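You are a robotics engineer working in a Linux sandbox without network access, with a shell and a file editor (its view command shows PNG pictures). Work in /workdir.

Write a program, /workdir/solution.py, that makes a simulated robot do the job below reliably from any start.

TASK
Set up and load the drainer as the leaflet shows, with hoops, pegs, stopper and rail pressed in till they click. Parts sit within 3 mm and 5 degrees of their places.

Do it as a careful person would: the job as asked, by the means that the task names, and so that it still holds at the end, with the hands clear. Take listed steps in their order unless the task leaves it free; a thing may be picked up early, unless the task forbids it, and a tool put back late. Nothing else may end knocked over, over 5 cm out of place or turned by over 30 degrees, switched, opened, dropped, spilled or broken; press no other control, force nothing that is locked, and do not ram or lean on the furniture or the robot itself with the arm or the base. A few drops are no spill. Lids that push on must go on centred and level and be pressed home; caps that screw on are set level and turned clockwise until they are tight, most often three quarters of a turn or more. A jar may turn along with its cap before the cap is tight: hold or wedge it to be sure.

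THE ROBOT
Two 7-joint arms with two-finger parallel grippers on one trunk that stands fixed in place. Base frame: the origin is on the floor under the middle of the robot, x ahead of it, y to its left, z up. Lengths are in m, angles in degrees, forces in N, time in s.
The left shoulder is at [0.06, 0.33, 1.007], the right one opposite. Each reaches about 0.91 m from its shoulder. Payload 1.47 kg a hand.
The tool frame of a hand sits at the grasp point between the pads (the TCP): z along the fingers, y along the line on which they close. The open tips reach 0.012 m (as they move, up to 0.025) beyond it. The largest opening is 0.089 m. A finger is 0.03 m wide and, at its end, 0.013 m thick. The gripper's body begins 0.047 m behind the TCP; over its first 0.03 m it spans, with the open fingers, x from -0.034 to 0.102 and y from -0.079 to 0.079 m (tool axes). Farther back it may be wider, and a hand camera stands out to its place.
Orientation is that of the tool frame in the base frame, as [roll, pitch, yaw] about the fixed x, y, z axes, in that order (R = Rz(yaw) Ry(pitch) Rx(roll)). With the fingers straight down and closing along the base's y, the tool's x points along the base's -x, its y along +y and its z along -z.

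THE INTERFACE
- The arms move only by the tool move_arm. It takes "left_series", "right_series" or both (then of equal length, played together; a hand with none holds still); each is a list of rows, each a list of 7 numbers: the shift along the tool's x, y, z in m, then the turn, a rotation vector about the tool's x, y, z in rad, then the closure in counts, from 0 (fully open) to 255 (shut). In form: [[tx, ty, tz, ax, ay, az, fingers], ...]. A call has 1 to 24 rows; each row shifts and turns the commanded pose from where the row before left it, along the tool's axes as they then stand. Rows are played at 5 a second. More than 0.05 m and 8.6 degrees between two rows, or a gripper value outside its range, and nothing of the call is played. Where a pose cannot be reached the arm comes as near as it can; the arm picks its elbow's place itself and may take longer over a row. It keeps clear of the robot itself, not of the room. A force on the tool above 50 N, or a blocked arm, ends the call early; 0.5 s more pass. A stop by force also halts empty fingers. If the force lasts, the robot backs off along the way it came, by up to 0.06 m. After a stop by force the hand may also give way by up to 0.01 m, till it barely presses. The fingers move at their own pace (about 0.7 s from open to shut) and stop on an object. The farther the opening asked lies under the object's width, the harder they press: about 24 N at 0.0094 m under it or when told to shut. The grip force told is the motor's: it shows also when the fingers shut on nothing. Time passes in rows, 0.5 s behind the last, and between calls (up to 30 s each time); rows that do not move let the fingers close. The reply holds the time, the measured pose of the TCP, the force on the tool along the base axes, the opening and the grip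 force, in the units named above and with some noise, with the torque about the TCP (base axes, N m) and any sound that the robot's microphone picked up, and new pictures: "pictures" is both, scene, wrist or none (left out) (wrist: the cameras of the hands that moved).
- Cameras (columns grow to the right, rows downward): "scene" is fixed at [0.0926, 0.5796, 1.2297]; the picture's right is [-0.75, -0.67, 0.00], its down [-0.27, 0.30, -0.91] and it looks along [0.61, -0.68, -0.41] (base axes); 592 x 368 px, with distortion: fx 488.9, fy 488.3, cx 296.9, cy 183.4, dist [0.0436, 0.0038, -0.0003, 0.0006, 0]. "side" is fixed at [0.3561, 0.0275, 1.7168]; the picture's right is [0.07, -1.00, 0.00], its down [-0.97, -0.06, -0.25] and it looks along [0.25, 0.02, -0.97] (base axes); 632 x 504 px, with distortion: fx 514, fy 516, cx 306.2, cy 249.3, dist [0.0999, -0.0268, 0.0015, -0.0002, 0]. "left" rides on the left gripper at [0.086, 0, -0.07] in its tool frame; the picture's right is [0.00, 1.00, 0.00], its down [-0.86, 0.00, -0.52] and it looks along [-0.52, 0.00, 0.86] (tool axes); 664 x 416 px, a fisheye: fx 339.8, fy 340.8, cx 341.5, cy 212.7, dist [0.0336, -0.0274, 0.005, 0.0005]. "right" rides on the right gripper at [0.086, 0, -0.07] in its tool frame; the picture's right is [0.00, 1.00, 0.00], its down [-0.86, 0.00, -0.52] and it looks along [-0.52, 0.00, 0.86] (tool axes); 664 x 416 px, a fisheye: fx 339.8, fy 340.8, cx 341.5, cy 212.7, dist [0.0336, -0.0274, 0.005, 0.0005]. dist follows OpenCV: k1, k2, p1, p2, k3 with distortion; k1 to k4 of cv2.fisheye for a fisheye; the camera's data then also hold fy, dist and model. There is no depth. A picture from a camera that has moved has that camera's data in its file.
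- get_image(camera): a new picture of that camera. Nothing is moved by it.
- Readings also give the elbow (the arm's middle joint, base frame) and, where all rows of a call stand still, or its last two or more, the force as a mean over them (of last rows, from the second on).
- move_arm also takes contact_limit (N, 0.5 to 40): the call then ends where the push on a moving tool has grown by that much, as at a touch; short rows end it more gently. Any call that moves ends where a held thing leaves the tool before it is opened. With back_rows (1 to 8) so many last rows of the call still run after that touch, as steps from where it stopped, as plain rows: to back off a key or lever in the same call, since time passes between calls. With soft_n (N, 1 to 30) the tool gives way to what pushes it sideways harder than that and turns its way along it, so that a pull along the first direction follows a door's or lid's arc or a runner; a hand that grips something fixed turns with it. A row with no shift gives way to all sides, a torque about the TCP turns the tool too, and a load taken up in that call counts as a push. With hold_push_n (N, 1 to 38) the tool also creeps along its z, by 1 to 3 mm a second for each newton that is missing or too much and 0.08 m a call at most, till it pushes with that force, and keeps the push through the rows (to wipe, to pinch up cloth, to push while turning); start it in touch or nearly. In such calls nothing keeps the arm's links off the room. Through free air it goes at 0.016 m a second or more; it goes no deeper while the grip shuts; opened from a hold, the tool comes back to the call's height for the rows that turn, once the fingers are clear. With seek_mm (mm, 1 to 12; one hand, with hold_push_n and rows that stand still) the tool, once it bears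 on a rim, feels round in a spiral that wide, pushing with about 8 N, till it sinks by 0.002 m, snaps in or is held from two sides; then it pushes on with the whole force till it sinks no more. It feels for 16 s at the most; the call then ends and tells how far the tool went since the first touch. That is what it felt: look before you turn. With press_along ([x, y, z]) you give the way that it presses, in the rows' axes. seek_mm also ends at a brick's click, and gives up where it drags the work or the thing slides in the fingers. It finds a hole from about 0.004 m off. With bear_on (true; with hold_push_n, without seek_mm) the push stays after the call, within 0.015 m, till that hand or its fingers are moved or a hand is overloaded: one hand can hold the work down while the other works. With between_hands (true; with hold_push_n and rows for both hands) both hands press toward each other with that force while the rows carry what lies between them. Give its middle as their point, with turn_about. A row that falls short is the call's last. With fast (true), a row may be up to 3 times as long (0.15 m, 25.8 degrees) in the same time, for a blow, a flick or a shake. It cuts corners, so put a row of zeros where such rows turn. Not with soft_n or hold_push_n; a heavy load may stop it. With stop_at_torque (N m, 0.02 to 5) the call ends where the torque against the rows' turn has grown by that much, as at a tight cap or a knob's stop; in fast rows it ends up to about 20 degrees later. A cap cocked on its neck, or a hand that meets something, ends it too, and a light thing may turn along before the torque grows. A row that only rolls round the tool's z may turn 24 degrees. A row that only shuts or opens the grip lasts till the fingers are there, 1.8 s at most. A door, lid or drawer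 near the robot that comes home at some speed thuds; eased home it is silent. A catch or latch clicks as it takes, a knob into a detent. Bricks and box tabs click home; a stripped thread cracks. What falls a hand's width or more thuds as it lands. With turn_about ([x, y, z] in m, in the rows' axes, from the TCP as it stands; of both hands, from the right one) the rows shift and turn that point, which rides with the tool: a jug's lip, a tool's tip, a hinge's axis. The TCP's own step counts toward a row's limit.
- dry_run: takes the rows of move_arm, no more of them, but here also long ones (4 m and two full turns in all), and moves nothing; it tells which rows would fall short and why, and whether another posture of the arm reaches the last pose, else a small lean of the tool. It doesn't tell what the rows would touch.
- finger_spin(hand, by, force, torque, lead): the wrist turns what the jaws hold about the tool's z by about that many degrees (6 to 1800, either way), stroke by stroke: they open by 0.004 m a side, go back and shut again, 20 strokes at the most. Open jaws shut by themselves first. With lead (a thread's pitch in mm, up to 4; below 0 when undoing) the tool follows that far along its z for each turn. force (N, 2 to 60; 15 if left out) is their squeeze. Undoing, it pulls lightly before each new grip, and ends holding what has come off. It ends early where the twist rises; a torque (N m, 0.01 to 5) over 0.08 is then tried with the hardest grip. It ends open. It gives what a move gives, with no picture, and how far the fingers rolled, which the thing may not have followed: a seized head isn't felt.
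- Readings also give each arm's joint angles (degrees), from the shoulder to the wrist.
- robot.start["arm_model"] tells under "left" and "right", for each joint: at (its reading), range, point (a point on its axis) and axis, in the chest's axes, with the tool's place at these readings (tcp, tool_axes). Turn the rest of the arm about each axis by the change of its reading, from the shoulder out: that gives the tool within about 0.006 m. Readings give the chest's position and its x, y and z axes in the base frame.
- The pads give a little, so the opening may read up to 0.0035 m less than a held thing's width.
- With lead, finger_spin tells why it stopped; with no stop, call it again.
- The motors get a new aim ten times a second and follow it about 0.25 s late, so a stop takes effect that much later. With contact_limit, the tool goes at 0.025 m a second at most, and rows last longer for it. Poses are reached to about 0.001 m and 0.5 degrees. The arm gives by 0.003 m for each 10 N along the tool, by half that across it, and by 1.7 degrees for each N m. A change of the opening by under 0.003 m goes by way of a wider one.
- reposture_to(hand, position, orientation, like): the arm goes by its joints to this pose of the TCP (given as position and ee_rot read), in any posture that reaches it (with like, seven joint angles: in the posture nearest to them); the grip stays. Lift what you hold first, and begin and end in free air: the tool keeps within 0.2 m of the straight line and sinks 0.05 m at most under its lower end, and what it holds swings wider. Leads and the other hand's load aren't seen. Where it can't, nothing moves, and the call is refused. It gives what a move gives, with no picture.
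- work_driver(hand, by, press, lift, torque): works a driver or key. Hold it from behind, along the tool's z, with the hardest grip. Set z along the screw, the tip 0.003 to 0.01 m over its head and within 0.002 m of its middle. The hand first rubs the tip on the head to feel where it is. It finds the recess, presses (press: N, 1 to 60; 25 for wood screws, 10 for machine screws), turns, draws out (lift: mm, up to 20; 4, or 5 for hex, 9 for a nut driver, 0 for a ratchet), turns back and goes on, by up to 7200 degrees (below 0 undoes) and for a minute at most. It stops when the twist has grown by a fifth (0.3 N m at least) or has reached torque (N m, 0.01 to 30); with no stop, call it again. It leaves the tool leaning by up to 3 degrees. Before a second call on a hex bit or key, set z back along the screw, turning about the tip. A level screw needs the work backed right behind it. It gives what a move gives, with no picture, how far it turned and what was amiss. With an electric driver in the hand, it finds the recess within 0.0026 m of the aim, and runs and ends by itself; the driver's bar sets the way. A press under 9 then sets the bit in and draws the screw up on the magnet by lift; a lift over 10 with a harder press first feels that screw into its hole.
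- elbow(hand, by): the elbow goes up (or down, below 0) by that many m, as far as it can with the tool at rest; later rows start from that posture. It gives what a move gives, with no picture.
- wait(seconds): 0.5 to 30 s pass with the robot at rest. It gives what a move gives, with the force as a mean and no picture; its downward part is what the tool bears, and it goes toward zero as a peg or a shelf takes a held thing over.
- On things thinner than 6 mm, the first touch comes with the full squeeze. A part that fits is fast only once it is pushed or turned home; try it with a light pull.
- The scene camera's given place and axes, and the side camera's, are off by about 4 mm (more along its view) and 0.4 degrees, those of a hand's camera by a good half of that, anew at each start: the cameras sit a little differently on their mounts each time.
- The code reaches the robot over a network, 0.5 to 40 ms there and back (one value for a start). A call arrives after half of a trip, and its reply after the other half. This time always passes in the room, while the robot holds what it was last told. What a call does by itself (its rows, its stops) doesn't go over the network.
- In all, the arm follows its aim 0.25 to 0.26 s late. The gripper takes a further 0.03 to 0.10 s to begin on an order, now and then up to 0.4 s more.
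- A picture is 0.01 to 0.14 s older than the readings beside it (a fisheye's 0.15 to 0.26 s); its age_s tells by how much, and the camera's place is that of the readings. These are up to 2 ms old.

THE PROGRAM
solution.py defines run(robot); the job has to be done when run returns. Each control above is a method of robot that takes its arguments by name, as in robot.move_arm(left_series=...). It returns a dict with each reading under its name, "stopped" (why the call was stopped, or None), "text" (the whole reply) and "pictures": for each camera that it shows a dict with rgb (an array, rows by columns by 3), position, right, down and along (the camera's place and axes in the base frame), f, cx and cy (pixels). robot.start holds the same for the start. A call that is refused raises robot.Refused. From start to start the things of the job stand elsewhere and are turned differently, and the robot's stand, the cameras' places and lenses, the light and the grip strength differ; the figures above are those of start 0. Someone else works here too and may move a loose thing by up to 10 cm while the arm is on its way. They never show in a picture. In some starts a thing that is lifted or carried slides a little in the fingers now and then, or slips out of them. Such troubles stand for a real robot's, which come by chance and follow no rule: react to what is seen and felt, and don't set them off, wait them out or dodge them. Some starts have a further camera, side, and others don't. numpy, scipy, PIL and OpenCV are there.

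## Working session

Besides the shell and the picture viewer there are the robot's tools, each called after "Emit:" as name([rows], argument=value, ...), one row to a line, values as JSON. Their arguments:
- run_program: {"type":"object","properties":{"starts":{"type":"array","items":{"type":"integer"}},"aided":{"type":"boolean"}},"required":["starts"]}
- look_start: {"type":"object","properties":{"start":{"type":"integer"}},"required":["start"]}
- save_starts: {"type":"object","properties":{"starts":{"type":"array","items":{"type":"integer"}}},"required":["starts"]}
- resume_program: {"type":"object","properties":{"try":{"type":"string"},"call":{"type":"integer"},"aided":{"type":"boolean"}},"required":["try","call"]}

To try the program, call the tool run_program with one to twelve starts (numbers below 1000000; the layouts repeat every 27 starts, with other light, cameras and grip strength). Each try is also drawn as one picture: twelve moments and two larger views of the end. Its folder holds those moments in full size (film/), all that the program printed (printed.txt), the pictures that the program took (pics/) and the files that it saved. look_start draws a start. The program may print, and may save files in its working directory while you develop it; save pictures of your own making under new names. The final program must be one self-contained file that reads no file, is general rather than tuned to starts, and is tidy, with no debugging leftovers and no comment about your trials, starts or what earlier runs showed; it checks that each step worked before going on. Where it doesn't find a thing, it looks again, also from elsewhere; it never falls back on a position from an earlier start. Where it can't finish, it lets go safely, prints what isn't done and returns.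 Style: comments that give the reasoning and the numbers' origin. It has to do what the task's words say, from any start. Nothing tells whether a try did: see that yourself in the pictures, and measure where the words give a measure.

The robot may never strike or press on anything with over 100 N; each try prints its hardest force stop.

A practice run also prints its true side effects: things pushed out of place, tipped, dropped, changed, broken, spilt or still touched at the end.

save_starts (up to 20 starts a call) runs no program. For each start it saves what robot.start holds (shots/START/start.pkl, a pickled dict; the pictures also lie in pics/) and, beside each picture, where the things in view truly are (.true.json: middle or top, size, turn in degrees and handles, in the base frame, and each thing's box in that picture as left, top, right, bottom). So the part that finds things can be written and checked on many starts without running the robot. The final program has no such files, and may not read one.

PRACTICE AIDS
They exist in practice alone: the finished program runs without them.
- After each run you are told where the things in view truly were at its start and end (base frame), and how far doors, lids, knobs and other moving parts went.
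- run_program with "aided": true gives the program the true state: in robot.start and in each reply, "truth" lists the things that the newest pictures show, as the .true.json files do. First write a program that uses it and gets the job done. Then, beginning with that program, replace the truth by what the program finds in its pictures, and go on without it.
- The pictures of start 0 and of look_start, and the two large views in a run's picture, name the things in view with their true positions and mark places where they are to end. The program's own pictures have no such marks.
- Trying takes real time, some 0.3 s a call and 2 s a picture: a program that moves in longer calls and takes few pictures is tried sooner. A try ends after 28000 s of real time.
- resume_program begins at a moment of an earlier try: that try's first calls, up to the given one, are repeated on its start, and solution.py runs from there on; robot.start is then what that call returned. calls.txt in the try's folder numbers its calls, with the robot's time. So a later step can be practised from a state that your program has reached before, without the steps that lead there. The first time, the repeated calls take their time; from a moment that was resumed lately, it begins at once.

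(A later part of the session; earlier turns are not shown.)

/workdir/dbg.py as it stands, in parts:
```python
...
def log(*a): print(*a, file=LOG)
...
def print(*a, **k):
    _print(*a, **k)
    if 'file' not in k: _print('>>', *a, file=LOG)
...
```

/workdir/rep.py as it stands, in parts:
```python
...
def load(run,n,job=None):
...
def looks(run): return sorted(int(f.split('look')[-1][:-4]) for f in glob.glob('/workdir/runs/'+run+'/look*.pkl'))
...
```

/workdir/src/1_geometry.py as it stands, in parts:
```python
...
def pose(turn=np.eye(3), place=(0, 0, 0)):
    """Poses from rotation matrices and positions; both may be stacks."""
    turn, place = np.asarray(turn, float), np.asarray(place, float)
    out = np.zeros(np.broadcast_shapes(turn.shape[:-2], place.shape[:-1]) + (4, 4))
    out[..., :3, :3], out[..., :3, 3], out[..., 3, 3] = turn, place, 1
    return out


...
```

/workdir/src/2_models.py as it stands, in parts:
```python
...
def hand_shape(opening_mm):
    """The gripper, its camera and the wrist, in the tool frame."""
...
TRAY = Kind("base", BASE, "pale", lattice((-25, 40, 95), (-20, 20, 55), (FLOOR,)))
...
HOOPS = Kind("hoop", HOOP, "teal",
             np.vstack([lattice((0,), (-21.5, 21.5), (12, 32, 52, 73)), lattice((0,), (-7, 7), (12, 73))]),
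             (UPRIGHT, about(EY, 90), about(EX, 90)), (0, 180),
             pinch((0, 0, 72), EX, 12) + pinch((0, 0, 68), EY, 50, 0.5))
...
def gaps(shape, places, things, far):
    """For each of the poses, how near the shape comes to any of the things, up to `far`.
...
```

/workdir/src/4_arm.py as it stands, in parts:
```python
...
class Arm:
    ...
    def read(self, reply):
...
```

```bash
cd /workdir; grep -n "" runs/046_start62/log.txt | sed 's/array//g; s/  */ /g' | sed -n '150,175p;233,262p' | cut -c1-170; grep -n "press\|^==\|heard" runs/046_start69/log.txt | sed 's/array//g; s/  */ /g' | cut -c1-120 | sed -n 1,45p
```

```text
150: #101 t250 r n5 c3.0 p[555.2 -85.6 815.4] e[ 0.1 -0.4 0.1] a[ 0. 0. -0.3] F[0 0 0] w25.7 
151: #102 t251 r n1 c3.0 p[556.4 -85.4 812.4] e[-0.1 -0.2 0.8] a[ 0. -0.1 0.3] F[0 0 0] w25.7 
152: #103 t252 r n2 p[556.4 -85.5 812.2] e[-0.1 -0.3 0.6] a[ 0. -0.1 0.3] F[0 1 0] w13.9 
153: #104 t253 r n3 p[555.2 -84.6 823.4] e[-1.3 0.6 -0.2] a[ 0. -0.1 0.3] F[ 0 -1 1] w13.9 
154: #105 t256 r n11 p[732.2 -61.9 849.3] e[ 1.3 1.2 -0.1] a[0.1 0.1 0.3] F[0 0 1] w13.9 
155: #106 t260 l n14 p[704. 148. 985.8] e[-0.5 -1. -1. ] a[0.2 0.1 0.1] F[0 0 0] w57.2 
156: watch [-0. 0.31 0.22] cpu 1.0
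157: #107 t261 l n1 p[703.9 148.3 985.9] e[-0.6 -0.7 -0.9] a[0.2 0.1 0.1] F[-1 0 0] w57.2 
158: fit peg match 0.83 tint 0.54 n[3, 5] moved [-0.1 -0. 0.3] 0.6deg err[-0.1 0.3 -1. ] tilt 0.7/1 cpu 0.2
159: fit base match 0.82 tint 0.79 n[76, 159] moved [-0.2 -0.3 0.1] 0.1deg err[ 0.3 -0.4 0.7] tilt 0.0/0 cpu 0.2
160: #108 t262 r n1 c3.0 p[730.5 -62.6 846.5] e[0.2 0.6 0.3] a[0.1 0. 0. ] F[0 0 0] w13.9 
161: #109 t263 r n1 c3.0 p[731.4 -62.8 843.3] e[ 1.1 0.4 -0.2] a[0.1 0. 0. ] F[1 0 0] w13.9 
162: #110 t264 r n1 c3.0 p[729.9 -63.6 840.8] e[-0.4 -0.5 -0.2] a[ 0. 0. -0.] F[0 0 0] w13.9 
163: #111 t265 r n1 c3.0 p[729.8 -63.9 837.5] e[-0.4 -0.7 -0.9] a[ 0. 0. -0.] F[0 0 0] w13.9 
164: #112 t265 r n1 c3.0 p[730. -63.2 835.5] e[-0.3 -0. -0.3] a[0.1 0. 0. ] F[0 0 0] w13.9 
165: aim peg True [-0.1 -0.4 14.7]
166: #113 t269 r n19 c2.5 p[730.2 -63.5 821.6] F[ 0 -2 0] w13.9 TOUCH15 
167: land peg True [ 0.2 -0.2 0.8]
168: #114 t271 r n12 c13 p[730.4 -63.1 820. ] F[0 0 1] w13.9 TOUCH6 heard: snap
169: press True
170: #115 t272 r n2 p[729.3 -63.5 820.1] e[-1.1 -0.4 0.1] a[-0.4 0.2 -0. ] F[0 0 0] w20.7 heard: pop
171: #116 t272 r n1 c3.0 p[729.1 -63.2 821.1] e[-1.2 0.1 -0.5] a[-0.2 0.3 -0.1] F[ 1 0 -1] w20.7 
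172: #117 t273 r n1 c3.0 p[730. -63.8 822. ] e[-0.4 -0.6 0.4] a[-0.2 0.3 -0.1] F[-1 -1 0] w20.7 
173: #118 t274 r n1 c3.0 p[729.9 -63.8 822. ] e[-0.4 -0.5 0.4] a[-0.2 0.3 -0.1] F[0 0 0] w20.7 
174: #119 t275 r n1 c3.0 p[730.7 -63. 822. ] e[0.4 0.3 0.4] a[ 0.3 -0. 0. ] F[-1 1 0] w20.7 
175: #120 t276 r n2 p[730.7 -63.2 822.2] e[0.4 0.1 0.6] a[0.2 0. 0.5] F[ 0 -1 1] w14.2 
233:== step 3 peg call 168 t325
234: fetch peg right cost 0.1 w14+12 z[ 0.3 0.17 -0.94] x[0.81 0.47 0.34]
235: #169 t328 r n8 p[724.1 -69.3 889. ] e[-0.3 0.3 -0.3] a[-0.1 -0.2 -0. ] F[0 0 0] w21.6 
236: #170 t329 r n2 p[724.1 -69.3 889. ] e[-0.3 0.3 -0.3] a[-0.2 -0.1 -0. ] F[0 1 0] w25.8 
237: #171 t329 r n1 p[724.1 -69.3 888.9] e[-0.3 0.3 -0.4] a[-0.2 -0.1 -0. ] F[0 2 0] w25.8 
238: fit peg match 0.92 tint 0.71 n[4] moved [ 0.5 0.2 -0. ] 0.1deg err[0.1 0.1 0.4] tilt 0.1/0 cpu 0.1
239: #172 t332 r n10 c3.0 p[725.2 -68.7 844.1] e[ 0.3 0.7 -0.2] a[-0.1 -0.2 -0. ] F[0 0 0] w25.8 
240: #173 t334 r n5 c3.0 p[731.6 -65.3 823.7] e[ 0.5 0.5 -0.9] a[-0.1 -0.2 -0. ] F[1 0 0] w25.8 
241: #174 t334 r n1 c3.0 p[731.5 -65.5 820.8] e[-0.7 -0.5 0. ] a[-0.1 -0.2 -0. ] F[0 0 0] w25.8 
242: #175 t335 r n1 c3.0 p[732.8 -64.9 820.9] e[0.6 0.1 0.2] a[-0.1 -0.2 -0. ] F[0 0 0] w25.8 
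243: #176 t336 r n2 p[732.8 -64.7 820.9] e[0.6 0.3 0.2] a[-0.1 -0.3 0.1] F[-1 0 0] w14.0 
244: #177 t337 r n3 p[733.2 -65.7 832.8] e[ 0.9 -0.7 0. ] a[-0.2 0. -0.1] F[0 0 0] w14.0 heard: pop
245: suspects [('peg', ([736., -64., 801.]))]
246: #178 t339 r n5 p[733.4 -64.3 848.9] e[1.3 0.7 0. ] a[-0.3 0.1 0.1] F[ 0 -1 0] w14.0 
247: #179 t343 l n15 p[561.6 2.5 868.7] e[-0. 0. -0.9] a[-0.1 -0.1 0. ] F[0 1 0] w57.2 
248: watch [-0.26 0.15 0.05] cpu 0.8
249: #180 t344 l n1 p[561.7 2.7 868.6] e[ 0.1 0.2 -1. ] a[ 0. 0. -0.] F[ 0 0 -1] w57.2 
250: fit peg match 0.84 tint 0.50 n[5, 5] moved [-0.9 -0.5 -0.1] 0.5deg err[-0.3 -0.2 0.4] tilt 0.8/0 cpu 0.2
251: fit base match 0.77 tint 0.80 n[115, 138] moved [-0.9 -0.6 0.1] 0.6deg err[0.5 0.2 0.7] tilt 0.0/0 cpu 0.3
252: #181 t346 l n2 p[561.7 2.7 868.6] e[ 0.1 0.2 -1. ] a[ 0. 0. -0.] F[0 0 0] w88.7 
253: #182 t348 l n8 p[525.5 -41.2 863.9] e[-0.1 0.2 -1.4] a[-0. 0.2 0.2] F[0 1 1] w88.7 
254: #183 t349 l n1 p[525.5 -41.1 864. ] e[-0.1 0.3 -1.3] a[-0. 0.2 0.3] F[0 0 0] w88.7 
255: #184 t354 l n19 p[553.3 -28.9 903.2] e[ 0.2 -0.2 -2.4] a[0.2 0. 0.1] F[0 1 0] w88.7 
256: #185 t355 l n1 p[553.3 -29. 903.2] e[ 0.2 -0.3 -2.4] a[0.2 0. 0.1] F[-1 0 1] w88.7 
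257: fit base match 0.73 tint 0.74 n[114, 135, 130, 146] moved [-0.9 -0.5 0. ] 0.6deg err[0.5 0.3 0.6] tilt 0.0/0 cpu 1.1
258: #186 t357 r n1 c3.0 p[733.4 -65.4 846.7] e[ 1. -0.3 0.2] a[-0.1 0.3 -0.1] F[-1 0 0] w14.0 
259: #187 t358 r n1 c3.0 p[731.9 -64.6 843.7] e[-0.5 0.5 -0.2] a[-0.1 0.3 0. ] F[0 1 0] w14.0 
260: #188 t359 r n1 c3.0 p[732.2 -64. 841.4] e[-0.2 1. 0.1] a[-0.1 0.3 0. ] F[0 0 0] w14.0 
261: #189 t360 r n1 c3.0 p[732.4 -65.6 838.5] e[ 0.1 -0.5 -0.2] a[-0.1 0.3 -0.1] F[ 0 -1 1] w14.0 
262: #190 t360 r n1 c3.0 p[732.4 -65.2 837.2] e[ 0. -0.2 1.1] a[-0.1 0.3 0. ] F[0 0 0] w14.0 
35:== step 0 hoop call 24 t53
60: #42 t112 l n12 c13 p[701. 155.2 845.6] F[ 1 -2 0] w12.2 TOUCH6 heard: snap
61: press True
68:== step 1 hoop call 45 t115
96: #66 t158 l n12 c13 p[701.6 124.7 838.6] F[-1 1 0] w49.5 TOUCH5 heard: snap
97: press True
104:== step 2 hoop call 69 t161
135: #93 t205 l n12 c13 p[701.4 96.6 839. ] F[0 0 1] w49.5 TOUCH5 heard: snap
136: press True
143:== step 3 peg call 96 t208
172: #118 t250 l n12 c13 p[730.8 36.9 820.2] F[-1 0 1] w13.7 TOUCH6 heard: snap
173: press True
174: #119 t251 l n2 p[730.6 37.3 820.6] e[-0.2 0.4 0.4] a[0.3 0.4 0. ] F[0 1 1] w20.9 heard: pop
180: press False
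189: press False
194: press False
200: press False
210: press False
216: press False
225: press False
233: press False
238:== step 3 peg call 173 t306
248: #181 t319 l n3 p[733.2 39.8 833.2] e[-0. 0. 0.2] a[-0.4 0.1 -0.2] F[ 0 -1 0] w14.3 heard: pop
263: #190 t333 l n12 c13 p[732.2 39.9 821.3] F[-1 1 0] w14.3 TOUCH6 heard: snap
264: press True
271:== step 4 peg call 193 t336
296: #211 t367 l n12 c13 p[664.2 39. 820.8] F[0 1 0] w13.7 TOUCH5 heard: snap
297: press True
304:== step 5 stopper call 214 t370
331: #233 t416 r n12 c13 p[647.3 -32.1 800.2] F[-1 -2 1] w17.6 TOUCH5 heard: snap
332: press True
339:== step 6 rail call 236 t419
367: press False
377: #266 t459 r n12 c13 p[715.6 -70.8 878.9] F[-1 0 0] w4.8 TOUCH6 heard: snap
378: press True
385:== step 7 cup call 269 t462
416:== step 7 cup call 295 t516
457:== step 8 divider call 321 t560
473:== step 8 divider call 333 t586
486:== step 8 divider call 343 t608
498: #353 t632 r n24 p[ 638.6 -170. 969.7] F[ 0 -1 -1] w0.0 stopped in row 22 (right hand): the held thing left the tool
509:== step 8 divider call 361 t648
532:== step 8 divider call 378 t707
564: #399 t746 r n1 c2 p[693.9 -40.1 971.7] F[0 0 0] w28.1 TOUCH1 heard: pop
570:== step 6 rail call 401 t747
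```

```bash
cd /workdir; cat > t64.py <<'EOF'
import glob,re,sys
for d in sorted(glob.glob('runs/0*_start*')):
    try: L=open(d+'/log.txt').read().splitlines()
    except: continue
    cur=None; seq=[]
    def flush():
        if cur and any('pop' in s for s in seq) and cur.split()[3] in('hoop','peg','stopper','rail'): print(d[5:],cur.split()[3],' '.join(seq))
    for l in L:
        if l.startswith('== '): flush(); cur=l if l.startswith('== step') else None; seq=[]; continue
        if l.startswith('  #'):
            c=re.search(r"c(13|18)\b|contact_limit'?:? ?(13|18)",l); h=re.findall('snap|pop',l.split('heard')[1]) if 'heard' in l else []
            if c: seq.append('P'+(c.group(1) or c.group(2))+(':'+'+'.join(h) if h else ''))
            elif h: seq.append('+'.join(h))
    flush()
EOF
python3 t64.py | cut -c1-200
```

```text
012_start0 hoop pop snap
012_start0 hoop pop snap
012_start3 hoop pop snap
012_start3 hoop pop snap
012_start5 hoop pop P13
012_start5 hoop pop snap
029_start7 hoop P13:snap pop
031_start16 hoop P13:snap pop
031_start2 peg P13:snap pop
031_start2 peg pop P13:snap
031_start2 hoop pop
031_start2 hoop snap pop
033_start10 rail P13:snap pop P18:snap P18 P18 P18 P18
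033_start14 rail P13:snap pop P18:snap P18 P18 P18 P18
033_start18 rail P13:snap pop
033_start18 rail P13:snap pop P18:snap P18 P18 P18 P18
033_start37 rail P13 P18 P13:snap pop P18:snap P18 P18 P18 P18
035_start10 rail P13:snap snap pop P18 P18 P18 P18 P18
035_start14 rail P13 P18 P13:snap pop P18 P18 P18 P18 P18
036_start12 hoop pop
036_start12 hoop pop
037_start12 hoop P13:snap pop
037_start12 hoop pop P13:snap
037_start12 hoop P13:snap pop
037_start12 hoop pop P13 P18
037_start12 hoop P13:snap pop pop pop
037_start2 hoop P13:snap pop
037_start2 hoop P13:snap pop pop pop
037_start5 hoop P13:snap pop pop pop
038_start12 hoop P13:snap pop P13:snap pop P13 P18 P13:snap
039_start56 hoop P13:snap pop P13 P18 P13:snap
040_start7 hoop P13:snap pop P13:snap
041_start58 rail P13 P18 pop P13 P18 P13:snap
041_start62 peg P13:snap pop P13 P18 P13 P18 P13 P18 P13 P18 P13 P18 P13 P18 P13 P18 P13 P18
041_start62 peg pop P13:snap
046_start62 peg P13:snap pop P13 P13 P13 P13 P13 P13 P13 P13
046_start62 peg pop P13:snap
046_start69 peg P13:snap pop P13 P13 P13 P13 P13 P13 P13 P13
046_start69 peg pop P13:snap
```

```bash
cd /workdir; cat rep.py | head -50; grep -h "fetch peg" runs/046_start6[29]/log.txt runs/041_start62/log.txt; grep -n "" runs/046_start62/log.txt | sed 's/array//g; s/  */ /g' | sed -n '175,183p;263,272p' | cut -c1-170;  head -c 1500 runs/046_start62/calls.txt; grep -n "^ *11[3-6]\b" runs/046_start62/calls.txt | cut -c1-300
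```

```text
from dev import *
np.set_printoptions(precision=2,suppress=True,linewidth=220)
KINDS = {k.name: k for k in (TRAY, PARTS_BOARD, SURROUNDINGS, HOOPS, PEGS, STOPPERS, RAILS, CUPS, DIVIDERS, SAUCERS, GLASSES)}
_d=open('/workdir/dbg.py').read(); exec(_d[_d.index('def restore'):_d.index('def wrap')])
class R0:
    class Refused(Exception): pass
def load(run,n,job=None):
    run=glob.glob('/workdir/runs/'+run+'*')[0] if not os.path.isdir('/workdir/runs/'+run) else '/workdir/runs/'+run
    if job is None:
        r=R0(); r.start=pickle.load(open(run+'/start.pkl','rb')); job=Job(r)
    f=run+'/look%03d.pkl'%n
    if not os.path.exists(f):
        restore(job,pickle.load(open(run+'/state%03d.pkl'%n,'rb'))); return job,[],None
    d=pickle.load(open(f,'rb')); restore(job,d['state'])
    V=[]
    for side,png in d['views']:
        rgb=cv2.imdecode(png,1); v=View(rgb,job.arms[side=='right'],job.hands()); v.rgb=rgb; V.append(v)
    return job,V,d['truth']
def looks(run): return sorted(int(f.split('look')[-1][:-4]) for f in glob.glob('/workdir/runs/'+run+'/look*.pkl'))
def overlay(view,found,k=2,gain=1.0,crop=None):
    im=cv2.resize(np.clip(view.rgb*gain,0,255).astype(np.uint8),None,fx=k,fy=k,interpolation=cv2.INTER_CUBIC)
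    for t in found:
        if t.view is not view: continue
        for p,a in zip(t.pixels,t.agreement()):
            q=np.round((p+0.5)*k-0.5).astype(int); cv2.circle(im,tuple(q),1 if k>=2 else 0,(0,255,0) if a>0.5 else (255,0,255),-1)
    if crop is not None:
        c=np.clip(view.project(crop[0]).astype(int),crop[1],(664-crop[1],416-crop[1])); im=im[(c[1]-crop[1])*k:(c[1]+crop[1])*k,(c[0]-crop[1])*k:(c[0]+crop[1])*k]
    return im
def truly(thing,truth):
    T=[t for t in true_things(truth or []) if t.kind is thing.kind]
    return min(T,key=lambda t:np.linalg.norm(t.middle-thing.middle)) if T else None
if __name__=='__main__':
    ims=[]
    for a in sys.argv[2:]:
        j,V,tr=load(sys.argv[1],int(a))
        F=traces([t for t in j.things if t is not j.board],V,j.things)
        ims+=[overlay(v,F,1 if len(sys.argv)>4 else 2) for v in V]
    save('a.png',tile(ims,3 if len(sys.argv)>4 else 2))
def views_of(run,ns,last=None):
    job,_,_=load(run,last or ns[-1]); mounts=[a.mount for a in job.arms]; V=[]
    for n in ns:
        _,v,tr=load(run,n,job); V+=v
    load(run,last or ns[-1],job)
    return job,V
def survey_of(run):
    L=looks(run); job,V=views_of(run,L[:8],L[8]); return job,V
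   fetch peg right cost 0.3 w14+12 z[ 0.35 -0.   -0.94] x[0.94 0.   0.35]
   fetch peg right cost 0.1 w14+12 z[ 0.3   0.17 -0.94] x[0.81 0.47 0.34]
   fetch peg left cost 0.1 w14+12 z[ 0.16 -0.1  -0.98] x[ 0.86 -0.48  0.19]
   fetch peg left cost 0.2 w14+12 z[ 0.34 -0.01 -0.94] x[ 0.94 -0.    0.34]
   fetch peg left cost 0.1 w14+12 z[ 0.3  -0.17 -0.94] x[ 0.82 -0.46  0.34]
   fetch peg left cost 0.1 w14+12 z[ 0.15 -0.08 -0.98] x[ 0.85 -0.49  0.17]
   fetch peg right cost 0.3 w14+12 z[ 0.33 -0.   -0.94] x[0.94 0.   0.33]
   fetch peg right cost 0.1 w14+12 z[ 0.3   0.17 -0.94] x[0.81 0.47 0.34]
   fetch peg left cost 0.1 w14+12 z[ 0.15 -0.09 -0.98] x[ 0.86 -0.49  0.18]
175: #120 t276 r n2 p[730.7 -63.2 822.2] e[0.4 0.1 0.6] a[0.2 0. 0.5] F[ 0 -1 1] w14.2 
176: #121 t278 r n12 c13 p[730.7 -63.1 822.1] F[0 0 0] w14.2 TOUCH5 
177: press False
178: #122 t279 r n2 p[730.8 -63.1 822.2] e[0.1 0. 0.1] a[-0. 0.1 0. ] F[ 0 0 -1] w21.9 
179: #123 t280 r n1 c3.0 p[730.7 -63.4 821. ] e[ 0.4 -0.1 -0.6] a[ 0.2 0. -0. ] F[ 0 -1 0] w21.9 
180: #124 t281 r n2 p[730.7 -63.3 821.2] e[ 0.4 0. -0.4] a[ 0.2 0. -0. ] F[-1 0 0] w13.9 
181: #125 t283 r n12 c13 p[730.7 -63.3 821.1] F[0 0 0] w13.9 TOUCH6 
182: press False
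183: #126 t284 r n2 p[729.8 -62.6 821.1] e[-0.9 0.7 0. ] a[0. 0. 0.] F[-1 0 0] w20.6 
263: aim peg True [ 0.2 -0.3 16.1]
264: #191 t363 r n19 c2.5 p[732.1 -65.2 830.2] F[ 0 -1 0] w14.0 TOUCH9 
265: #192 t367 r n5 h4 s3 p[731.9 -65.8 822. ] F[0 0 1] w14.0 stopped in row 5 (right hand): it sank and bears again, or is held from two sides; the commanded pose is now
266: land peg True [ 0.7 -0.4 0.9]
267: #193 t369 r n12 c13 p[732.1 -65.7 820.8] F[-2 0 0] w14.0 TOUCH6 heard: snap
268: press True
269: #194 t370 r n2 p[732.1 -65.6 820.7] e[ 0. 0.1 -0.1] a[0. 0. 0.] F[0 0 0] w20.8 
270: #195 t372 r n5 p[723.7 -69.9 890.5] e[-0.8 0.1 1.4] a[-0. 0. -0.1] F[-1 0 0] w20.8 
271: #196 t373 l n1 p[553.4 -29.1 903.2] e[ 0.3 -0.4 -2.4] a[0.2 0. 0.1] F[0 0 0] w88.7 
272: fit base match 0.81 tint 0.81 n[145, 152] moved [-0.7 -0.3 0.1] 0.2deg err[0.3 0.3 0.7] tilt 0.0/0 cpu 0.4
1 2.9 s move_arm
2 3.6 s move_arm
3 7.8 s move_arm
4 8.5 s move_arm
5 12.4 s move_arm
6 14.9 s reposture_to
7 17.4 s move_arm
8 18.1 s move_arm
9 21.5 s move_arm
10 22.2 s move_arm
11 24.7 s move_arm
12 26.7 s reposture_to
13 28.9 s move_arm
14 29.6 s move_arm
15 33.5 s move_arm
16 34.2 s move_arm
17 38.1 s move_arm
18 40.5 s reposture_to
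19 43.0 s move_arm
20 43.7 s move_arm
21 47.0 s move_arm
22 47.7 s move_arm
23 80.0 s move_arm
24 80.7 s move_arm
25 83.5 s move_arm
26 85.0 s move_arm
27 85.7 s move_arm
28 86.5 s move_arm
29 87.6 s move_arm
30 88.7 s move_arm
31 92.5 s move_arm
32 96.6 s move_arm
33 97.3 s move_arm
34 98.7 s move_arm
35 99.4 s move_arm
36 100.2 s move_arm
37 100.9 s move_arm
38 101.6 s move_arm
39 105.0 s move_arm
40 106.8 s move_arm
41 107.9 s move_arm
42 109.4 s move_arm
43 110.2 s move_arm
44 115.7 s move_arm
45 117.5 s reposture_to
46 119.8 s move_arm
47 121.1 s move_arm
48 121.9 s move_arm
49 124.4 s move_arm
50 125.9 s move_arm
51 126.7 s move_arm
52 127.8 s move_arm
53 128.9 s move_arm
54 133.4 s move_arm
55 136.1 s move_arm
56 142.5 s move_arm
57 144.2 s move_arm
58 144.9 s move_arm
59 146.8 s move_arm
60 147.5 s move_arm
61 148.2 s move_arm
62 149.0 s move_arm
63 149.7 s move_arm
64 152.3 s move_arm
65 171.0 s move_arm
66 172.6 s move_arm
67 173.7 s move_arm
68 175.4 s move_arm
69 176.1 s move_arm
70 181.6 s move_arm
71 184.9 s reposture_to
72 188.9 s move_arm
73 192.2 s move_arm
74 192.9 s move_arm
75 195.4 s move_arm
76 197.0 s move_arm
77 197.7113:113 269.0 s move_arm
114:114 270.7 s move_arm
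115:115 271.8 s move_arm
116:116 272.5 s move_arm
```

```bash
cd /workdir; cat > t65.py <<'EOF'
import glob,re,sys
for d in sorted(glob.glob('runs/0[34]*_start*')):
    try: L=open(d+'/log.txt').read().splitlines()
    except: continue
    cur=None; seq=[]; g=''
    def flush():
        if cur and cur.split()[3]==sys.argv[1] and seq: print(d[5:],cur.split()[2],g,' '.join(seq)[:150])
    prev=None
    for l in L:
        if l.startswith('== '): flush(); cur=l if l.startswith('== step') else None; seq=[]; g=''; continue
        if 'fetch' in l: g=re.sub(' +',' ',l.split('cost')[0].split()[-1]+' '+l[l.index(' z['):])
        if l.startswith('  #'):
            c=re.search(r"c(13|18)\b|contact_limit'?:? ?(13|18)",l); h=re.findall('snap|pop',l.split('heard')[1]) if 'heard' in l else []
            p=re.search(r"p\[([^\]]*)\]",l); p=p and [float(x) for x in p.group(1).split()]
            if c: seq.append('P'+(':'+'+'.join(h) if h else ''))
            elif h: seq.append('+'.join(h))
            if prev and p and len(seq)<3: seq.append('d(%.1f %.1f)'%(p[0]-prev[0],p[1]-prev[1]))
            prev=p if c and h else None
    flush()
EOF
python3 t65.py peg | cut -c1-150
```

```text
031_start16 3 left z[ 0.17 -0.3 -0.94] x[ 0.48 -0.81 0.35] P:snap d(-0.3 1.3)
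031_start2 3 left z[ 0.34 -0. -0.94] x[ 0.94 -0.01 0.34] P:snap pop d(-0.5 0.8)
031_start2 3 left z[ 0.3 -0.17 -0.94] x[ 0.81 -0.47 0.35] pop P:snap d(0.3 -0.3)
036_start12 3 left z[ 0.17 -0.29 -0.94] x[ 0.47 -0.81 0.34] P:snap d(-0.6 1.1)
036_start12 4 left z[ 0.15 -0.09 -0.98] x[ 0.85 -0.5 0.17] P:snap d(0.5 1.5)
036_start19 3 left z[ 0.17 -0.31 -0.94] x[ 0.47 -0.81 0.35] P:snap d(0.5 1.0)
036_start19 4 left z[ 0.14 -0.09 -0.99] x[ 0.85 -0.5 0.17] P:snap d(-0.5 0.8)
036_start22 3 left z[ 0.16 -0.3 -0.94] x[ 0.47 -0.81 0.35] P:snap d(-0.2 1.0)
036_start22 4 left z[ 0.14 -0.1 -0.99] x[ 0.85 -0.5 0.17] P:snap d(0.4 0.9)
036_start9 3 left z[ 0.17 -0.3 -0.94] x[ 0.47 -0.81 0.34] P:snap d(-1.2 0.4)
036_start9 4 left z[ 0.14 -0.1 -0.98] x[ 0.85 -0.5 0.18] P:snap d(-0.9 0.4)
039_start54 3 left z[ 0.18 -0.3 -0.94] x[ 0.47 -0.81 0.35] P:snap d(-0.4 0.0)
039_start54 4 left z[ 0.15 -0.09 -0.99] x[ 0.85 -0.5 0.17] P:snap d(-0.4 1.0)
039_start56 3 left z[ 0.34 -0.01 -0.94] x[ 0.94 -0.01 0.34] P:snap d(-1.6 -0.1)
039_start56 4 left z[ 0.14 -0.08 -0.99] x[ 0.85 -0.49 0.16] P:snap d(0.4 1.2)
039_start64 3 left z[ 0.15 -0.09 -0.99] x[ 0.85 -0.49 0.17] P:snap d(-0.9 0.3)
039_start64 4 left z[-0.01 0. -1. ] x[ 1. -0. -0.01] P:snap d(-1.9 -0.9)
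040_start0 3 left z[ 0.17 -0.31 -0.94] x[ 0.47 -0.81 0.35] P:snap d(-0.8 -1.0)
040_start0 4 left z[ 0.14 -0.1 -0.99] x[ 0.85 -0.5 0.17] P:snap d(-0.4 0.8)
040_start1 3 right z[ 0.15 0.09 -0.98] x[0.85 0.5 0.18] P:snap d(-0.6 0.8)
040_start1 4 right z[ 0.15 0.08 -0.99] x[0.85 0.5 0.17] P:snap d(-0.7 -1.0)
040_start3 3 left z[ 0.34 -0.01 -0.94] x[ 0.94 -0.01 0.34] P:snap d(-1.0 0.4)
040_start3 4 left z[ 0.14 -0.09 -0.99] x[ 0.85 -0.5 0.17] P:snap d(-1.0 0.3)
040_start7 3 left z[ 0.17 -0.29 -0.94] x[ 0.47 -0.81 0.34] P:snap d(0.6 0.5)
040_start7 4 left z[ 0.14 -0.09 -0.99] x[ 0.85 -0.5 0.16] P:snap d(-0.9 0.8)
041_start58 3 right z[ 0.3 0.17 -0.94] x[0.81 0.48 0.34] P:snap d(-0.1 -0.1)
041_start58 4 right z[ 0.14 0.08 -0.99] x[0.85 0.5 0.17] P:snap d(-0.4 -0.7)
041_start60 3 left z[ 0.17 -0.3 -0.94] x[ 0.47 -0.81 0.35] P:snap d(0.0 0.0)
041_start60 4 left z[ 0.14 -0.09 -0.99] x[ 0.85 -0.5 0.17] P:snap d(-1.3 -0.2)
041_start62 3 right z[ 0.33 -0. -0.94] x[0.94 0. 0.33] P:snap pop d(-0.7 0.5) P P P P P P P P P P P P P P P P
041_start62 3 right z[ 0.3 0.17 -0.94] x[0.81 0.47 0.34] pop P:snap d(-0.8 0.6)
041_start62 4 left z[ 0.15 -0.09 -0.98] x[ 0.86 -0.49 0.18] P:snap d(0.5 0.1)
041_start67 3 right z[ 0.16 0.08 -0.98] x[0.85 0.5 0.18] P:snap d(-0.1 -0.4)
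041_start67 4 right z[ 0.15 0.08 -0.99] x[0.85 0.5 0.17] P:snap d(0.0 0.0)
041_start69 3 left z[ 0.17 -0.3 -0.94] x[ 0.46 -0.82 0.35] P:snap d(0.1 0.0)
041_start69 4 left z[ 0.15 -0.08 -0.99] x[ 0.85 -0.5 0.17] P:snap d(-0.7 0.4)
041_start77 3 right z[ 0.15 0.08 -0.98] x[0.85 0.5 0.17] P:snap d(-0.5 0.2)
041_start77 4 right z[ 0.16 0.08 -0.98] x[0.85 0.5 0.18] P:snap d(-0.7 0.4)
046_start62 3 right z[ 0.35 -0. -0.94] x[0.94 0. 0.35] P:snap pop d(-1.1 -0.4) P P P P P P P P
046_start62 3 right z[ 0.3 0.17 -0.94] x[0.81 0.47 0.34] pop P:snap d(0.0 0.1)
046_start62 4 left z[ 0.16 -0.1 -0.98] x[ 0.86 -0.48 0.19] P:snap d(-0.9 0.8)
046_start69 3 left z[ 0.34 -0.01 -0.94] x[ 0.94 -0. 0.34] P:snap pop d(-0.2 0.4) P P P P P P P P
046_start69 3 left z[ 0.3 -0.17 -0.94] x[ 0.82 -0.46 0.34] pop P:snap d(0.0 0.0)
046_start69 4 left z[ 0.15 -0.08 -0.98] x[ 0.85 -0.49 0.17] P:snap d(-1.5 -0.4)
046_start77 3 right z[ 0.15 0.08 -0.99] x[0.85 0.5 0.17] P:snap d(-0.2 -0.2)
046_start77 4 right z[ 0.15 0.08 -0.99] x[0.85 0.5 0.17] P:snap d(-0.5 -1.0)
```

```bash
cd /workdir; cat > t66.py <<'EOF'
from rep import *
for run,ns in (('046_start62',(107,168,180,196)),('046_start69',None),('041_start62',None)):
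    L=looks(run)
    if ns is None:
        txt=open(f'runs/{run}/log.txt').read().splitlines(); k=[i for i,l in enumerate(txt) if 'heard: pop' in l][0]; n0=int(txt[k].split()[0][1:])
        ns=[max(n for n in L if n<n0)]+[n for n in L if n>n0][:3]
    for n in ns:
        j,V,tr=load(run,n)
        print(run,n,[(t['name'][-4:],t['centre'],t.get('tilt')) for t in tr if 'hoop' in t['name'] or 'peg' in t['name']])
j,V,tr=load('046_start62',107); a=j.arms[1]
for w in (14,21):
    tool=pose(a.pose[:3,:3],(0.7304,-0.0631,0.820))
    print(w,[(t.kind.name,round(gaps(hand_shape(w),tool[None],[t],0.05)[0]*1e3,1)) for t in j.things if t.kind in(HOOPS,TRAY)])
EOF
python3 t66.py; grep -n "def hand_shape" -A32 src/2_models.py
```

```text
046_start62 107 [('hoop', [0.7, -0.005, 0.799], 0), ('hoop', [0.7, 0.025, 0.799], 0), ('hoop', [0.7, 0.055, 0.799], 0), (' peg', [0.736, -0.062, 0.818], 1), (' peg', [0.561, -0.13, 0.781], 0)]
046_start62 168 [('hoop', [0.7, -0.005, 0.799], 0), ('hoop', [0.7, 0.025, 0.799], 0), ('hoop', [0.7, 0.055, 0.799], 0), (' peg', [0.736, -0.063, 0.789], 0), (' peg', [0.561, -0.13, 0.781], 0)]
046_start62 180 [('hoop', [0.7, -0.006, 0.799], 0), ('hoop', [0.7, 0.024, 0.799], 0), ('hoop', [0.7, 0.054, 0.799], 0), (' peg', [0.736, -0.063, 0.817], 0), (' peg', [0.561, -0.13, 0.781], 0)]
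046_start62 196 [('hoop', [0.7, -0.006, 0.799], 0), ('hoop', [0.7, 0.024, 0.799], 0), ('hoop', [0.7, 0.054, 0.799], 0), (' peg', [0.734, -0.064, 0.789], 0), (' peg', [0.561, -0.13, 0.781], 0)]
046_start69 111 [('hoop', [0.701, 0.095, 0.799], 0), ('hoop', [0.701, 0.125, 0.799], 0), ('hoop', [0.701, 0.155, 0.799], 0), (' peg', [0.561, 0.015, 0.781], 0), (' peg', [0.738, 0.038, 0.817], 0)]
046_start69 173 [('hoop', [0.701, 0.096, 0.799], 0), ('hoop', [0.701, 0.126, 0.799], 0), ('hoop', [0.701, 0.156, 0.799], 0), (' peg', [0.561, 0.015, 0.781], 0), (' peg', [0.736, 0.038, 0.789], 0)]
046_start69 176 [('hoop', [0.701, 0.096, 0.799], 0), ('hoop', [0.701, 0.126, 0.799], 0), ('hoop', [0.701, 0.156, 0.799], 0), (' peg', [0.561, 0.015, 0.781], 0), (' peg', [0.736, 0.038, 0.789], 0)]
046_start69 183 [('hoop', [0.701, 0.096, 0.799], 0), ('hoop', [0.701, 0.126, 0.799], 0), ('hoop', [0.701, 0.156, 0.799], 0), (' peg', [0.561, 0.015, 0.781], 0), (' peg', [0.736, 0.036, 0.818], 1)]
041_start62 113 [('hoop', [0.701, -0.005, 0.799], 0), ('hoop', [0.701, 0.025, 0.799], 0), ('hoop', [0.701, 0.055, 0.799], 0), (' peg', [0.737, -0.064, 0.818], 1), (' peg', [0.561, -0.13, 0.781], 0)]
041_start62 192 [('hoop', [0.702, -0.005, 0.799], 0), ('hoop', [0.702, 0.025, 0.799], 0), ('hoop', [0.702, 0.055, 0.799], 0), (' peg', [0.737, -0.063, 0.789], 0), (' peg', [0.561, -0.13, 0.781], 0)]
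041_start62 195 [('hoop', [0.702, -0.005, 0.799], 0), ('hoop', [0.702, 0.025, 0.799], 0), ('hoop', [0.702, 0.055, 0.799], 0), (' peg', [0.737, -0.063, 0.789], 0), (' peg', [0.561, -0.13, 0.781], 0)]
041_start62 203 [('hoop', [0.701, -0.006, 0.799], 0), ('hoop', [0.701, 0.024, 0.799], 0), ('hoop', [0.702, 0.054, 0.799], 0), (' peg', [0.736, -0.063, 0.818], 0), (' peg', [0.561, -0.13, 0.781], 0)]
14 [('base', np.float64(17.3)), ('hoop', np.float64(35.3)), ('hoop', np.float64(10.6)), ('hoop', np.float64(17.8))]
21 [('base', np.float64(17.4)), ('hoop', np.float64(35.3)), ('hoop', np.float64(10.6)), ('hoop', np.float64(17.8))]
74:def hand_shape(opening_mm):
75-    """The gripper, its camera and the wrist, in the tool frame."""
76-    half, tip = opening_mm / 2, tip_reach(opening_mm * MM) / MM
77-    solids = [box(-34, 34, -52, 52, -155, -46), box(-57, -33, -18, 18, -122, -78),
78-              box(34, 80, -8, 8, -132, -88), box(73, 110, -17, 17, -106, -64), cone(40, 40, -250, -155, 8),
79-              box(-8, 8, -86, 86, -90, -70), (ring(rectangle(8, 86), -70), ring(rectangle(8, 76), -46))]
80-    for s in (1, -1):
81-        solids += [box(-15, 15, s * half, s * (half + 7), tip - 38, tip),
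82-                   box(-12, 12, s * half, s * (half + 13), tip - 40, tip - 10),
83-                   (ring(rectangle(15, 17, 0, s * (half + 19)), tip - 66),
84-                    ring(rectangle(15, 7, 0, s * (half + 11)), tip - 38))]
85-    return Shape(solids, spacing=0)
86-
87-
88-# Colours as log(red / green), log(blue / green) and log(brightness / the
89-# picture's median), each with its tolerance. Shade changes only the last.
90-COLOURS = {"teal": ((-0.65, -0.05, 0.0), (0.22, 0.15, 1.0)),
91-           "orange": ((0.52, -0.85, 0.3), (0.15, 0.22, 1.0)),
92-           "amber": ((0.38, -0.42, -0.2), (0.13, 0.17, 0.7)),
93-           "blue": ((-0.22, 0.40, -0.2), (0.18, 0.20, 1.0)),
94-           "black": ((0.03, -0.06, -1.15), (0.15, 0.15, 0.35)),
95-           "pale": ((0.02, -0.05, 0.65), (0.13, 0.13, 0.5)),
96-           "brown": ((0.13, -0.11, -0.2), (0.13, 0.13, 0.4))}
97-
98-
99-def lattice(xs, ys, zs):
100-    return np.array(list(itertools.product(xs, ys, zs)), float)
101-
102-
103-LEANS = sorted({s * a for s in (1, -1) for a in (0, 10, 20, 30, 45, 60, 70, 80, 90, 105, 120, 135, 150)})
104-ALL_ROUND = range(0, 180, 30)
105-
106-
```

```bash
cd /workdir; sed -n 1,72p src/2_models.py; grep -n "class Shape" -A75 src/1_geometry.py; cat dev.py
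```

```text
# ---------------------------------------------------------------- the parts
# All sizes are in mm and were measured on the parts. Each part's frame has its
# origin under its foot and z up, as it stands in the finished drainer.

FLOOR = 8                                   # the tray's floor and the seat of every socket
HOOP_SLOTS = [(-110, 0), (-80, 0), (-50, 0)]
PEG_SOCKETS = [(8, 35), (8, -35)]
DRAIN = (75, -52)
RAIL_SLOT = (117, 15)

BASE = Shape(
    [prism(rectangle(131.5, 71.5, corner=8.5), 0, FLOOR)]
    + wall(rectangle(135, 75, corner=12), rectangle(131.5, 71.5, corner=8.5), 0, 16)
    + [prism(rectangle(9.5, 28.5, *p), FLOOR, 20) for p in HOOP_SLOTS]
    + [box(-120, -40, 31 * s, 36 * s, FLOOR, 30) for s in (1, -1)]
    + [prism(circle(12, *p), FLOOR, 20) for p in PEG_SOCKETS]
    + [prism(circle(12, *DRAIN), FLOOR, 16), prism(rectangle(9.5, 53.5, *RAIL_SLOT), FLOOR, 20)],
    [ring(rectangle(6.7, 25.7, *p), 20) for p in HOOP_SLOTS]
    + [ring(circle(7.7, *p), 20) for p in PEG_SOCKETS]
    + [ring(circle(6.6, *DRAIN), 16), ring(rectangle(6.7, 50.7, *RAIL_SLOT), 20)],
    spacing=4)

# The parts board, with z = 0 on its top. Its holders are things to keep off.
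BOARD_HALF, BOARD_THICKNESS = (330, 140), 12
SAUCER_RACKS = (-196, -261)
HOLDERS = ([(9.5, 28.5, x, -94.5, 8) for x in (-110, -65, -20)]
           + [(9.5, 53.5, 185, 55, 8), (22, 5.2, 240, -85, 25)])
BOARD = Shape(
    [prism(rectangle(*BOARD_HALF), -BOARD_THICKNESS, 0)]
    + [prism(rectangle(*h[:4]), 0, h[4]) for h in HOLDERS]
    + [prism(circle(10.5, x, -94.5), 0, 8) for x in (30, 75)]
    + [box(x + 8 * s, x + 12 * s, 2, 118, 0, 65) for x in SAUCER_RACKS for s in (1, -1)],
    spacing=5)

# What surrounds the board, in its frame: the table, the leaflet that leans back
# behind it, the crate at one end and the kitchen things at the other.
ROOM = Shape([box(-900, 900, -160, 450, -60, -BOARD_THICKNESS),
              (ring(rectangle(215, 103, 0, 247), -BOARD_THICKNESS), ring(rectangle(215, 10, 0, 340), 258)),
              box(348, 750, -101, 290, -BOARD_THICKNESS, 40),
              box(-800, -345, -140, 170, -BOARD_THICKNESS, 60),
              box(-800, -215, 170, 350, -BOARD_THICKNESS, 200)], spacing=15)

HOOP = Shape([box(-6, 6, -25, 25, 0, 17.5), box(-6, 6, -25, 25, 69, 78)]
             + [box(-6, 6, 18 * s, 25 * s, 17.5, 69) for s in (1, -1)],
             bevel=lambda x, y, z: 2 * ((abs(y) > 24) | (z < 1) | (z > 77)))
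PEG = Shape([cone(7, 7, 0, 57), cone(7, 6.3, 57, 57.7)], spacing=2)
STOPPER = Shape([cone(6, 6, 0, 8), cone(8.8, 8.8, 8, 23.6)], spacing=1.5)
RAIL = Shape([box(-6, 6, -50, 50, 0, 15.7)]
             + [box(-2.5, 2.5, 42.4 * s, 48.4 * s, 15.7, 120) for s in (1, -1)]
             + [box(-2.5, 2.5, -42.4, 42.4, z, z + 10) for z in (41.7, 102)])
# The cup's hook is on its +x side; two pairs of ribs form the divider's groove.
CUP = Shape([box(-25.5, 14.5, -34, 34, 0, 3)]
            + [box(x, x + 3, -34, 34, 0, 85) for x in (-28.5, 14.5)]
            + [box(-28.5, 17.5, 34 * s, 37 * s, 0, 85) for s in (1, -1)]
            + [box(14.5, 28.5, -35, 35, 85, 88), box(25.5, 28.5, -35, 35, 72, 85)]
            + [box(x, x + 3.5, 2.4 * s, 5.2 * s, 3, 80) for x in (-25.5, 11) for s in (1, -1)],
            bevel=lambda x, y, z: 5 * ((abs(y) > 36) & (z > 0.1) & (z < 84.9)))
DIVIDER = Shape([box(-18.5, 18.5, -1.5, 1.5, 0, 84), box(-13.5, 13.5, -6, 6, 84, 99)],
                bevel=lambda x, y, z: np.where(z > 83.9, 2, 1.2))
# The saucer's z is its axis and points to its hollow side.
SAUCER = Shape([cone(30, 60, 0, 9.5, 48), cone(60, 60, 9.5, 14, 48)],
               [ring(circle(60.1, sides=48), 9.5)], spacing=4)
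GLASS = Shape([cone(28.3, 23.7, 0, 71.5, 36)])    # upside down, mouth at z = 0


def tip_reach(opening):
    """How far the finger tips stand beyond the TCP: the fingers swing on 60 mm links."""
    return np.sqrt(0.06 ** 2 - (opening / 2 - 0.007) ** 2) - 0.035


155:class Shape:
156-    """A union of convex solids, with sample points along its edges.
157-
158-    marks are closed lines on faces that look up (the mouth of a socket, a
159-    painted line): they show as edges but need no solid of their own.
160-    bevel gives, for a place (x, y, z) on an edge, the radius to which it is rounded.
161-    """
162-
163-    def __init__(self, solids, marks=(), spacing=3.0, bevel=lambda x, y, z: 0 * z):
164-        self.corners = np.vstack([r for solid in solids for r in solid]) * MM
165-        self.low, self.high = self.corners.min(0), self.corners.max(0)
166-        self.middle, self.radius = (self.low + self.high) / 2, np.linalg.norm(self.high - self.low) / 2
167-        normals, offsets, lines = [], [], []
168-        for lower, upper in solids:
169-            sides = unit(np.cross(np.roll(lower, -1, 0) - lower, upper - lower))
170-            normals.append(np.vstack([sides, -EZ, EZ]))
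171-            offsets.append(np.r_[np.sum(sides * lower, 1), -lower[0, 2], upper[0, 2]] * MM)
172-            caps = np.tile(EZ, (len(sides), 1))
173-            lines += [(lower, np.roll(lower, -1, 0), sides, -caps),
174-                      (upper, np.roll(upper, -1, 0), sides, caps),
175-                      (lower, upper, np.roll(sides, 1, 0), sides)]
176-        self.normals, self.offsets = np.vstack(normals), np.concatenate(offsets)
177-        self.firsts = np.cumsum([0] + [len(n) for n in normals[:-1]])
178-        self.spacing = spacing * MM
179-        if spacing:
180-            self.sample_edges(lines, marks, spacing)
181-            self.bevels = bevel(*self.points.T / MM) * ~self.smooth * MM
182-
183-    def sample_edges(self, lines, marks, spacing):
184-        """Keep, for each sample, its direction and the two faces that meet there."""
185-        solid_count = sum(len(line[0]) for line in lines)
186-        for mark in marks:
187-            up = np.tile(EZ, (len(mark), 1))
188-            lines = lines + [(mark, np.roll(mark, -1, 0), up, up)]
189-        start, end, first, second = (np.vstack(column) for column in zip(*lines))
190-        length = np.linalg.norm(end - start, axis=1)
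191-        reached = np.cumsum(length)
192-        stations = np.arange(spacing / 2, reached[-1], spacing)
193-        i = np.searchsorted(reached, stations)
194-        along = unit(end - start)[i]
195-        points = (end[i] - along * (reached[i] - stations)[:, None]) * MM
196-        first, second, marked = first[i], second[i], i >= solid_count
197-        smooth = (angle_between(first, second) < 31) & ~marked
198-        # Probe the three quarters round an edge that its own solid leaves
199-        # free. With one or all three filled, two solids merely join there.
200-        filled = sum((self.distance(points + 0.2 * MM * side) < 0).astype(int)
201-                     for side in (first - second, second - first, first + second))
202-        buried = self.distance(points + 0.2 * MM * (first + second)) < 0
203-        keep = np.where(smooth | marked, ~buried, filled == 0)
204-        self.points, self.along, self.smooth = points[keep], along[keep], smooth[keep]
205-        self.first, self.second = first[keep], second[keep]
206-
207-    def distance(self, points):
208-        """Signed distance, a little short beyond edges and corners."""
209-        heights = self.normals @ points.T - self.offsets[:, None]
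210-        return functools.reduce(np.minimum, (faces.max(0) for faces in np.split(heights, self.firsts[1:])))
211-
212-    def nearest(self, points, far):
213-        """For each set of points, the least distance from the shape, up to `far`."""
214-        close = inside(points, self.low - far, self.high + far)
215-        distances = np.full(close.shape, far)
216-        if close.any():
217-            distances[close] = self.distance(points[close])
218-        return distances.min(-1, initial=far)
219-
220-    def hides(self, points, eye):
221-        """Which points the shape hides from the eye (both in its own frame)."""
222-        rays = eye - points
223-        share = np.clip(np.sum((self.middle - points) * rays, 1) / np.sum(rays * rays, 1), 0, 1)
224-        near = np.linalg.norm(points + share[:, None] * rays - self.middle, axis=1) < self.radius
225-        hidden = np.zeros(len(points), bool)
226-        if near.any():
227-            here = points[near] @ self.normals.T - self.offsets
228-            there = self.normals @ eye - self.offsets
229-            with np.errstate(divide="ignore", invalid="ignore"):
230-                crossing = here / (here - there)
import sys,glob,pickle,time,types,os
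import numpy as np, cv2
def build(extra=''):
    src=''.join(open(f).read() for f in sorted(glob.glob('/workdir/src/[0-9]_*.py')))
    return src+extra
exec(compile(build(),'sol','exec'))
def save(name,rgb): cv2.imwrite('/workdir/v/'+name,np.ascontiguousarray(np.clip(rgb,0,255).astype(np.uint8)[...,::-1]))
class FArm:
    def __init__(s,n): s.name=n; s.mount=np.eye(4)
class FThing:
    def __init__(s,name,shape,pose_): s.name,s.shape,s.pose=name,shape,pose_
    @property
    def middle(s): return apply(s.pose,s.shape.middle)
SH={'drainer base':BASE,'brown parts board':BOARD,'saucer hoop':HOOP,'orange peg':PEG,'black drain stopper':STOPPER,'steel rail':RAIL,'hooked cutlery cup':CUP,'cup divider':DIVIDER,'saucer':SAUCER,'amber tea glass':GLASS}
KD={n:[k for k in (TRAY,PARTS_BOARD,HOOPS,PEGS,STOPPERS,RAILS,CUPS,DIVIDERS,SAUCERS,GLASSES) if k.shape is sh][0] for n,sh in SH.items()}
def true_pose(t):
    sh=SH[t['name']]; tilt=t.get('tilt',0); T=about(EZ,t['yaw'])
    if t['name']=='cup divider': T=T@about(EX,tilt)
    elif t['name']=='saucer': T=T@about(EY,tilt)
    T=shifted(T,np.array(t['centre'])-apply(T,sh.middle))
    return T
def true_things(tr):
    out=[]
    for t in tr:
        if t['name'] in SH and not any(o.name==t['name'] and np.linalg.norm(o.c-t['centre'])<0.01 for o in out):
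            o=Thing(KD[t['name']],true_pose(t)); o.name=t['name']; o.c=np.array(t['centre']); o.t=t; out.append(o)
    return out
def load_survey(f):
    d=pickle.load(open(f,'rb')); arms={h:FArm(h) for h in('left','right')}
    V=[]
    for i,v in enumerate(d['views']):
        a=arms[v['hand']]; a.pose=pose(v['R'],v['p']); c=v['pic']
        if i<2: a.mount=inverse(a.pose)@pose(spin(spin_of(np.column_stack([c[k] for k in('right','down','along')]))),c['position'])
        V.append(View(c,a,[(hand_shape(round(v['w']*1000)),a.pose)]))
    return d,arms,V
def overlay(view,found,k=2,gain=1.0):
    im=cv2.resize(np.clip(view.lens['rgb']*gain,0,255).astype(np.uint8),None,fx=k,fy=k,interpolation=cv2.INTER_CUBIC)
    for t in found:
        if t.view is not view: continue
        for p,a in zip(t.pixels,t.agreement()):
            q=np.round((p+0.5)*k-0.5).astype(int); cv2.circle(im,tuple(q),0 if k<4 else 1,(0,255,0) if a>0.5 else (255,0,255),-1)
    return im
def tile(ims,cols):
    h=max(i.shape[0] for i in ims); w=max(i.shape[1] for i in ims); rows=-(-len(ims)//cols); out=np.zeros((rows*h,cols*w,3),np.uint8)
    for n,i in enumerate(ims): out[n//cols*h:n//cols*h+i.shape[0],n%cols*w:n%cols*w+i.shape[1]]=i
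    return out

def edge_stats(data,shape,round_=False):
    """data: list of traces of that shape. Displacement of each edge line, in the part's frame (mm)."""
    from collections import defaultdict
    G=defaultdict(list)
    for t in data:
        k=np.argmax(t.strength*np.exp(-0.5*(t.offsets/1.5)**2),1); i=np.arange(len(k)); o=t.offsets[i,k]; w=(t.strength*np.exp(-0.5*(t.offsets/2.0)**2))[i,k]
        sl=t.slope@t.thing.pose[:3,:3]*MM
        for c,oo,ww,s_,tw in zip(t.chosen,o,w,sl,t.weight):
            p=shape.points[c]*1000; a=shape.along[c]
            if round_:
                r=np.hypot(*p[:2]); key=('side',round(p[2]/20)*20) if shape.smooth[c] else ('r%.1f'%r if 0 else 'r%d'%round(r),'z%.1f'%p[2]); J=[s_[:2]@p[:2]/r,s_[2]]
            else:
                ax=np.argmax(np.abs(a))
                if abs(a[ax])<0.999: continue
                oth=[j for j in range(3) if j!=ax]; key=tuple('%s%.1f'%('xyz'[j],p[j]) for j in oth); J=s_[oth]
            G[key].append((*J,oo,ww,tw))
    for key in sorted(G,key=str):
        A=np.array(G[key]); w=A[:,3]*A[:,4]
        if A[:,4].sum()<15: continue
        H=(A[:,:2].T*w)@A[:,:2]+np.eye(2)*0.02*w.sum(); x=np.linalg.solve(H,(A[:,:2].T*w)@A[:,2])
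        print('   ',key,'n %d seen %.2f'%(A[:,4].sum(),w.sum()/A[:,4].sum()),x.round(2),'sd',np.sqrt(np.diag(np.linalg.inv(H))*w.sum()).round(1))
```

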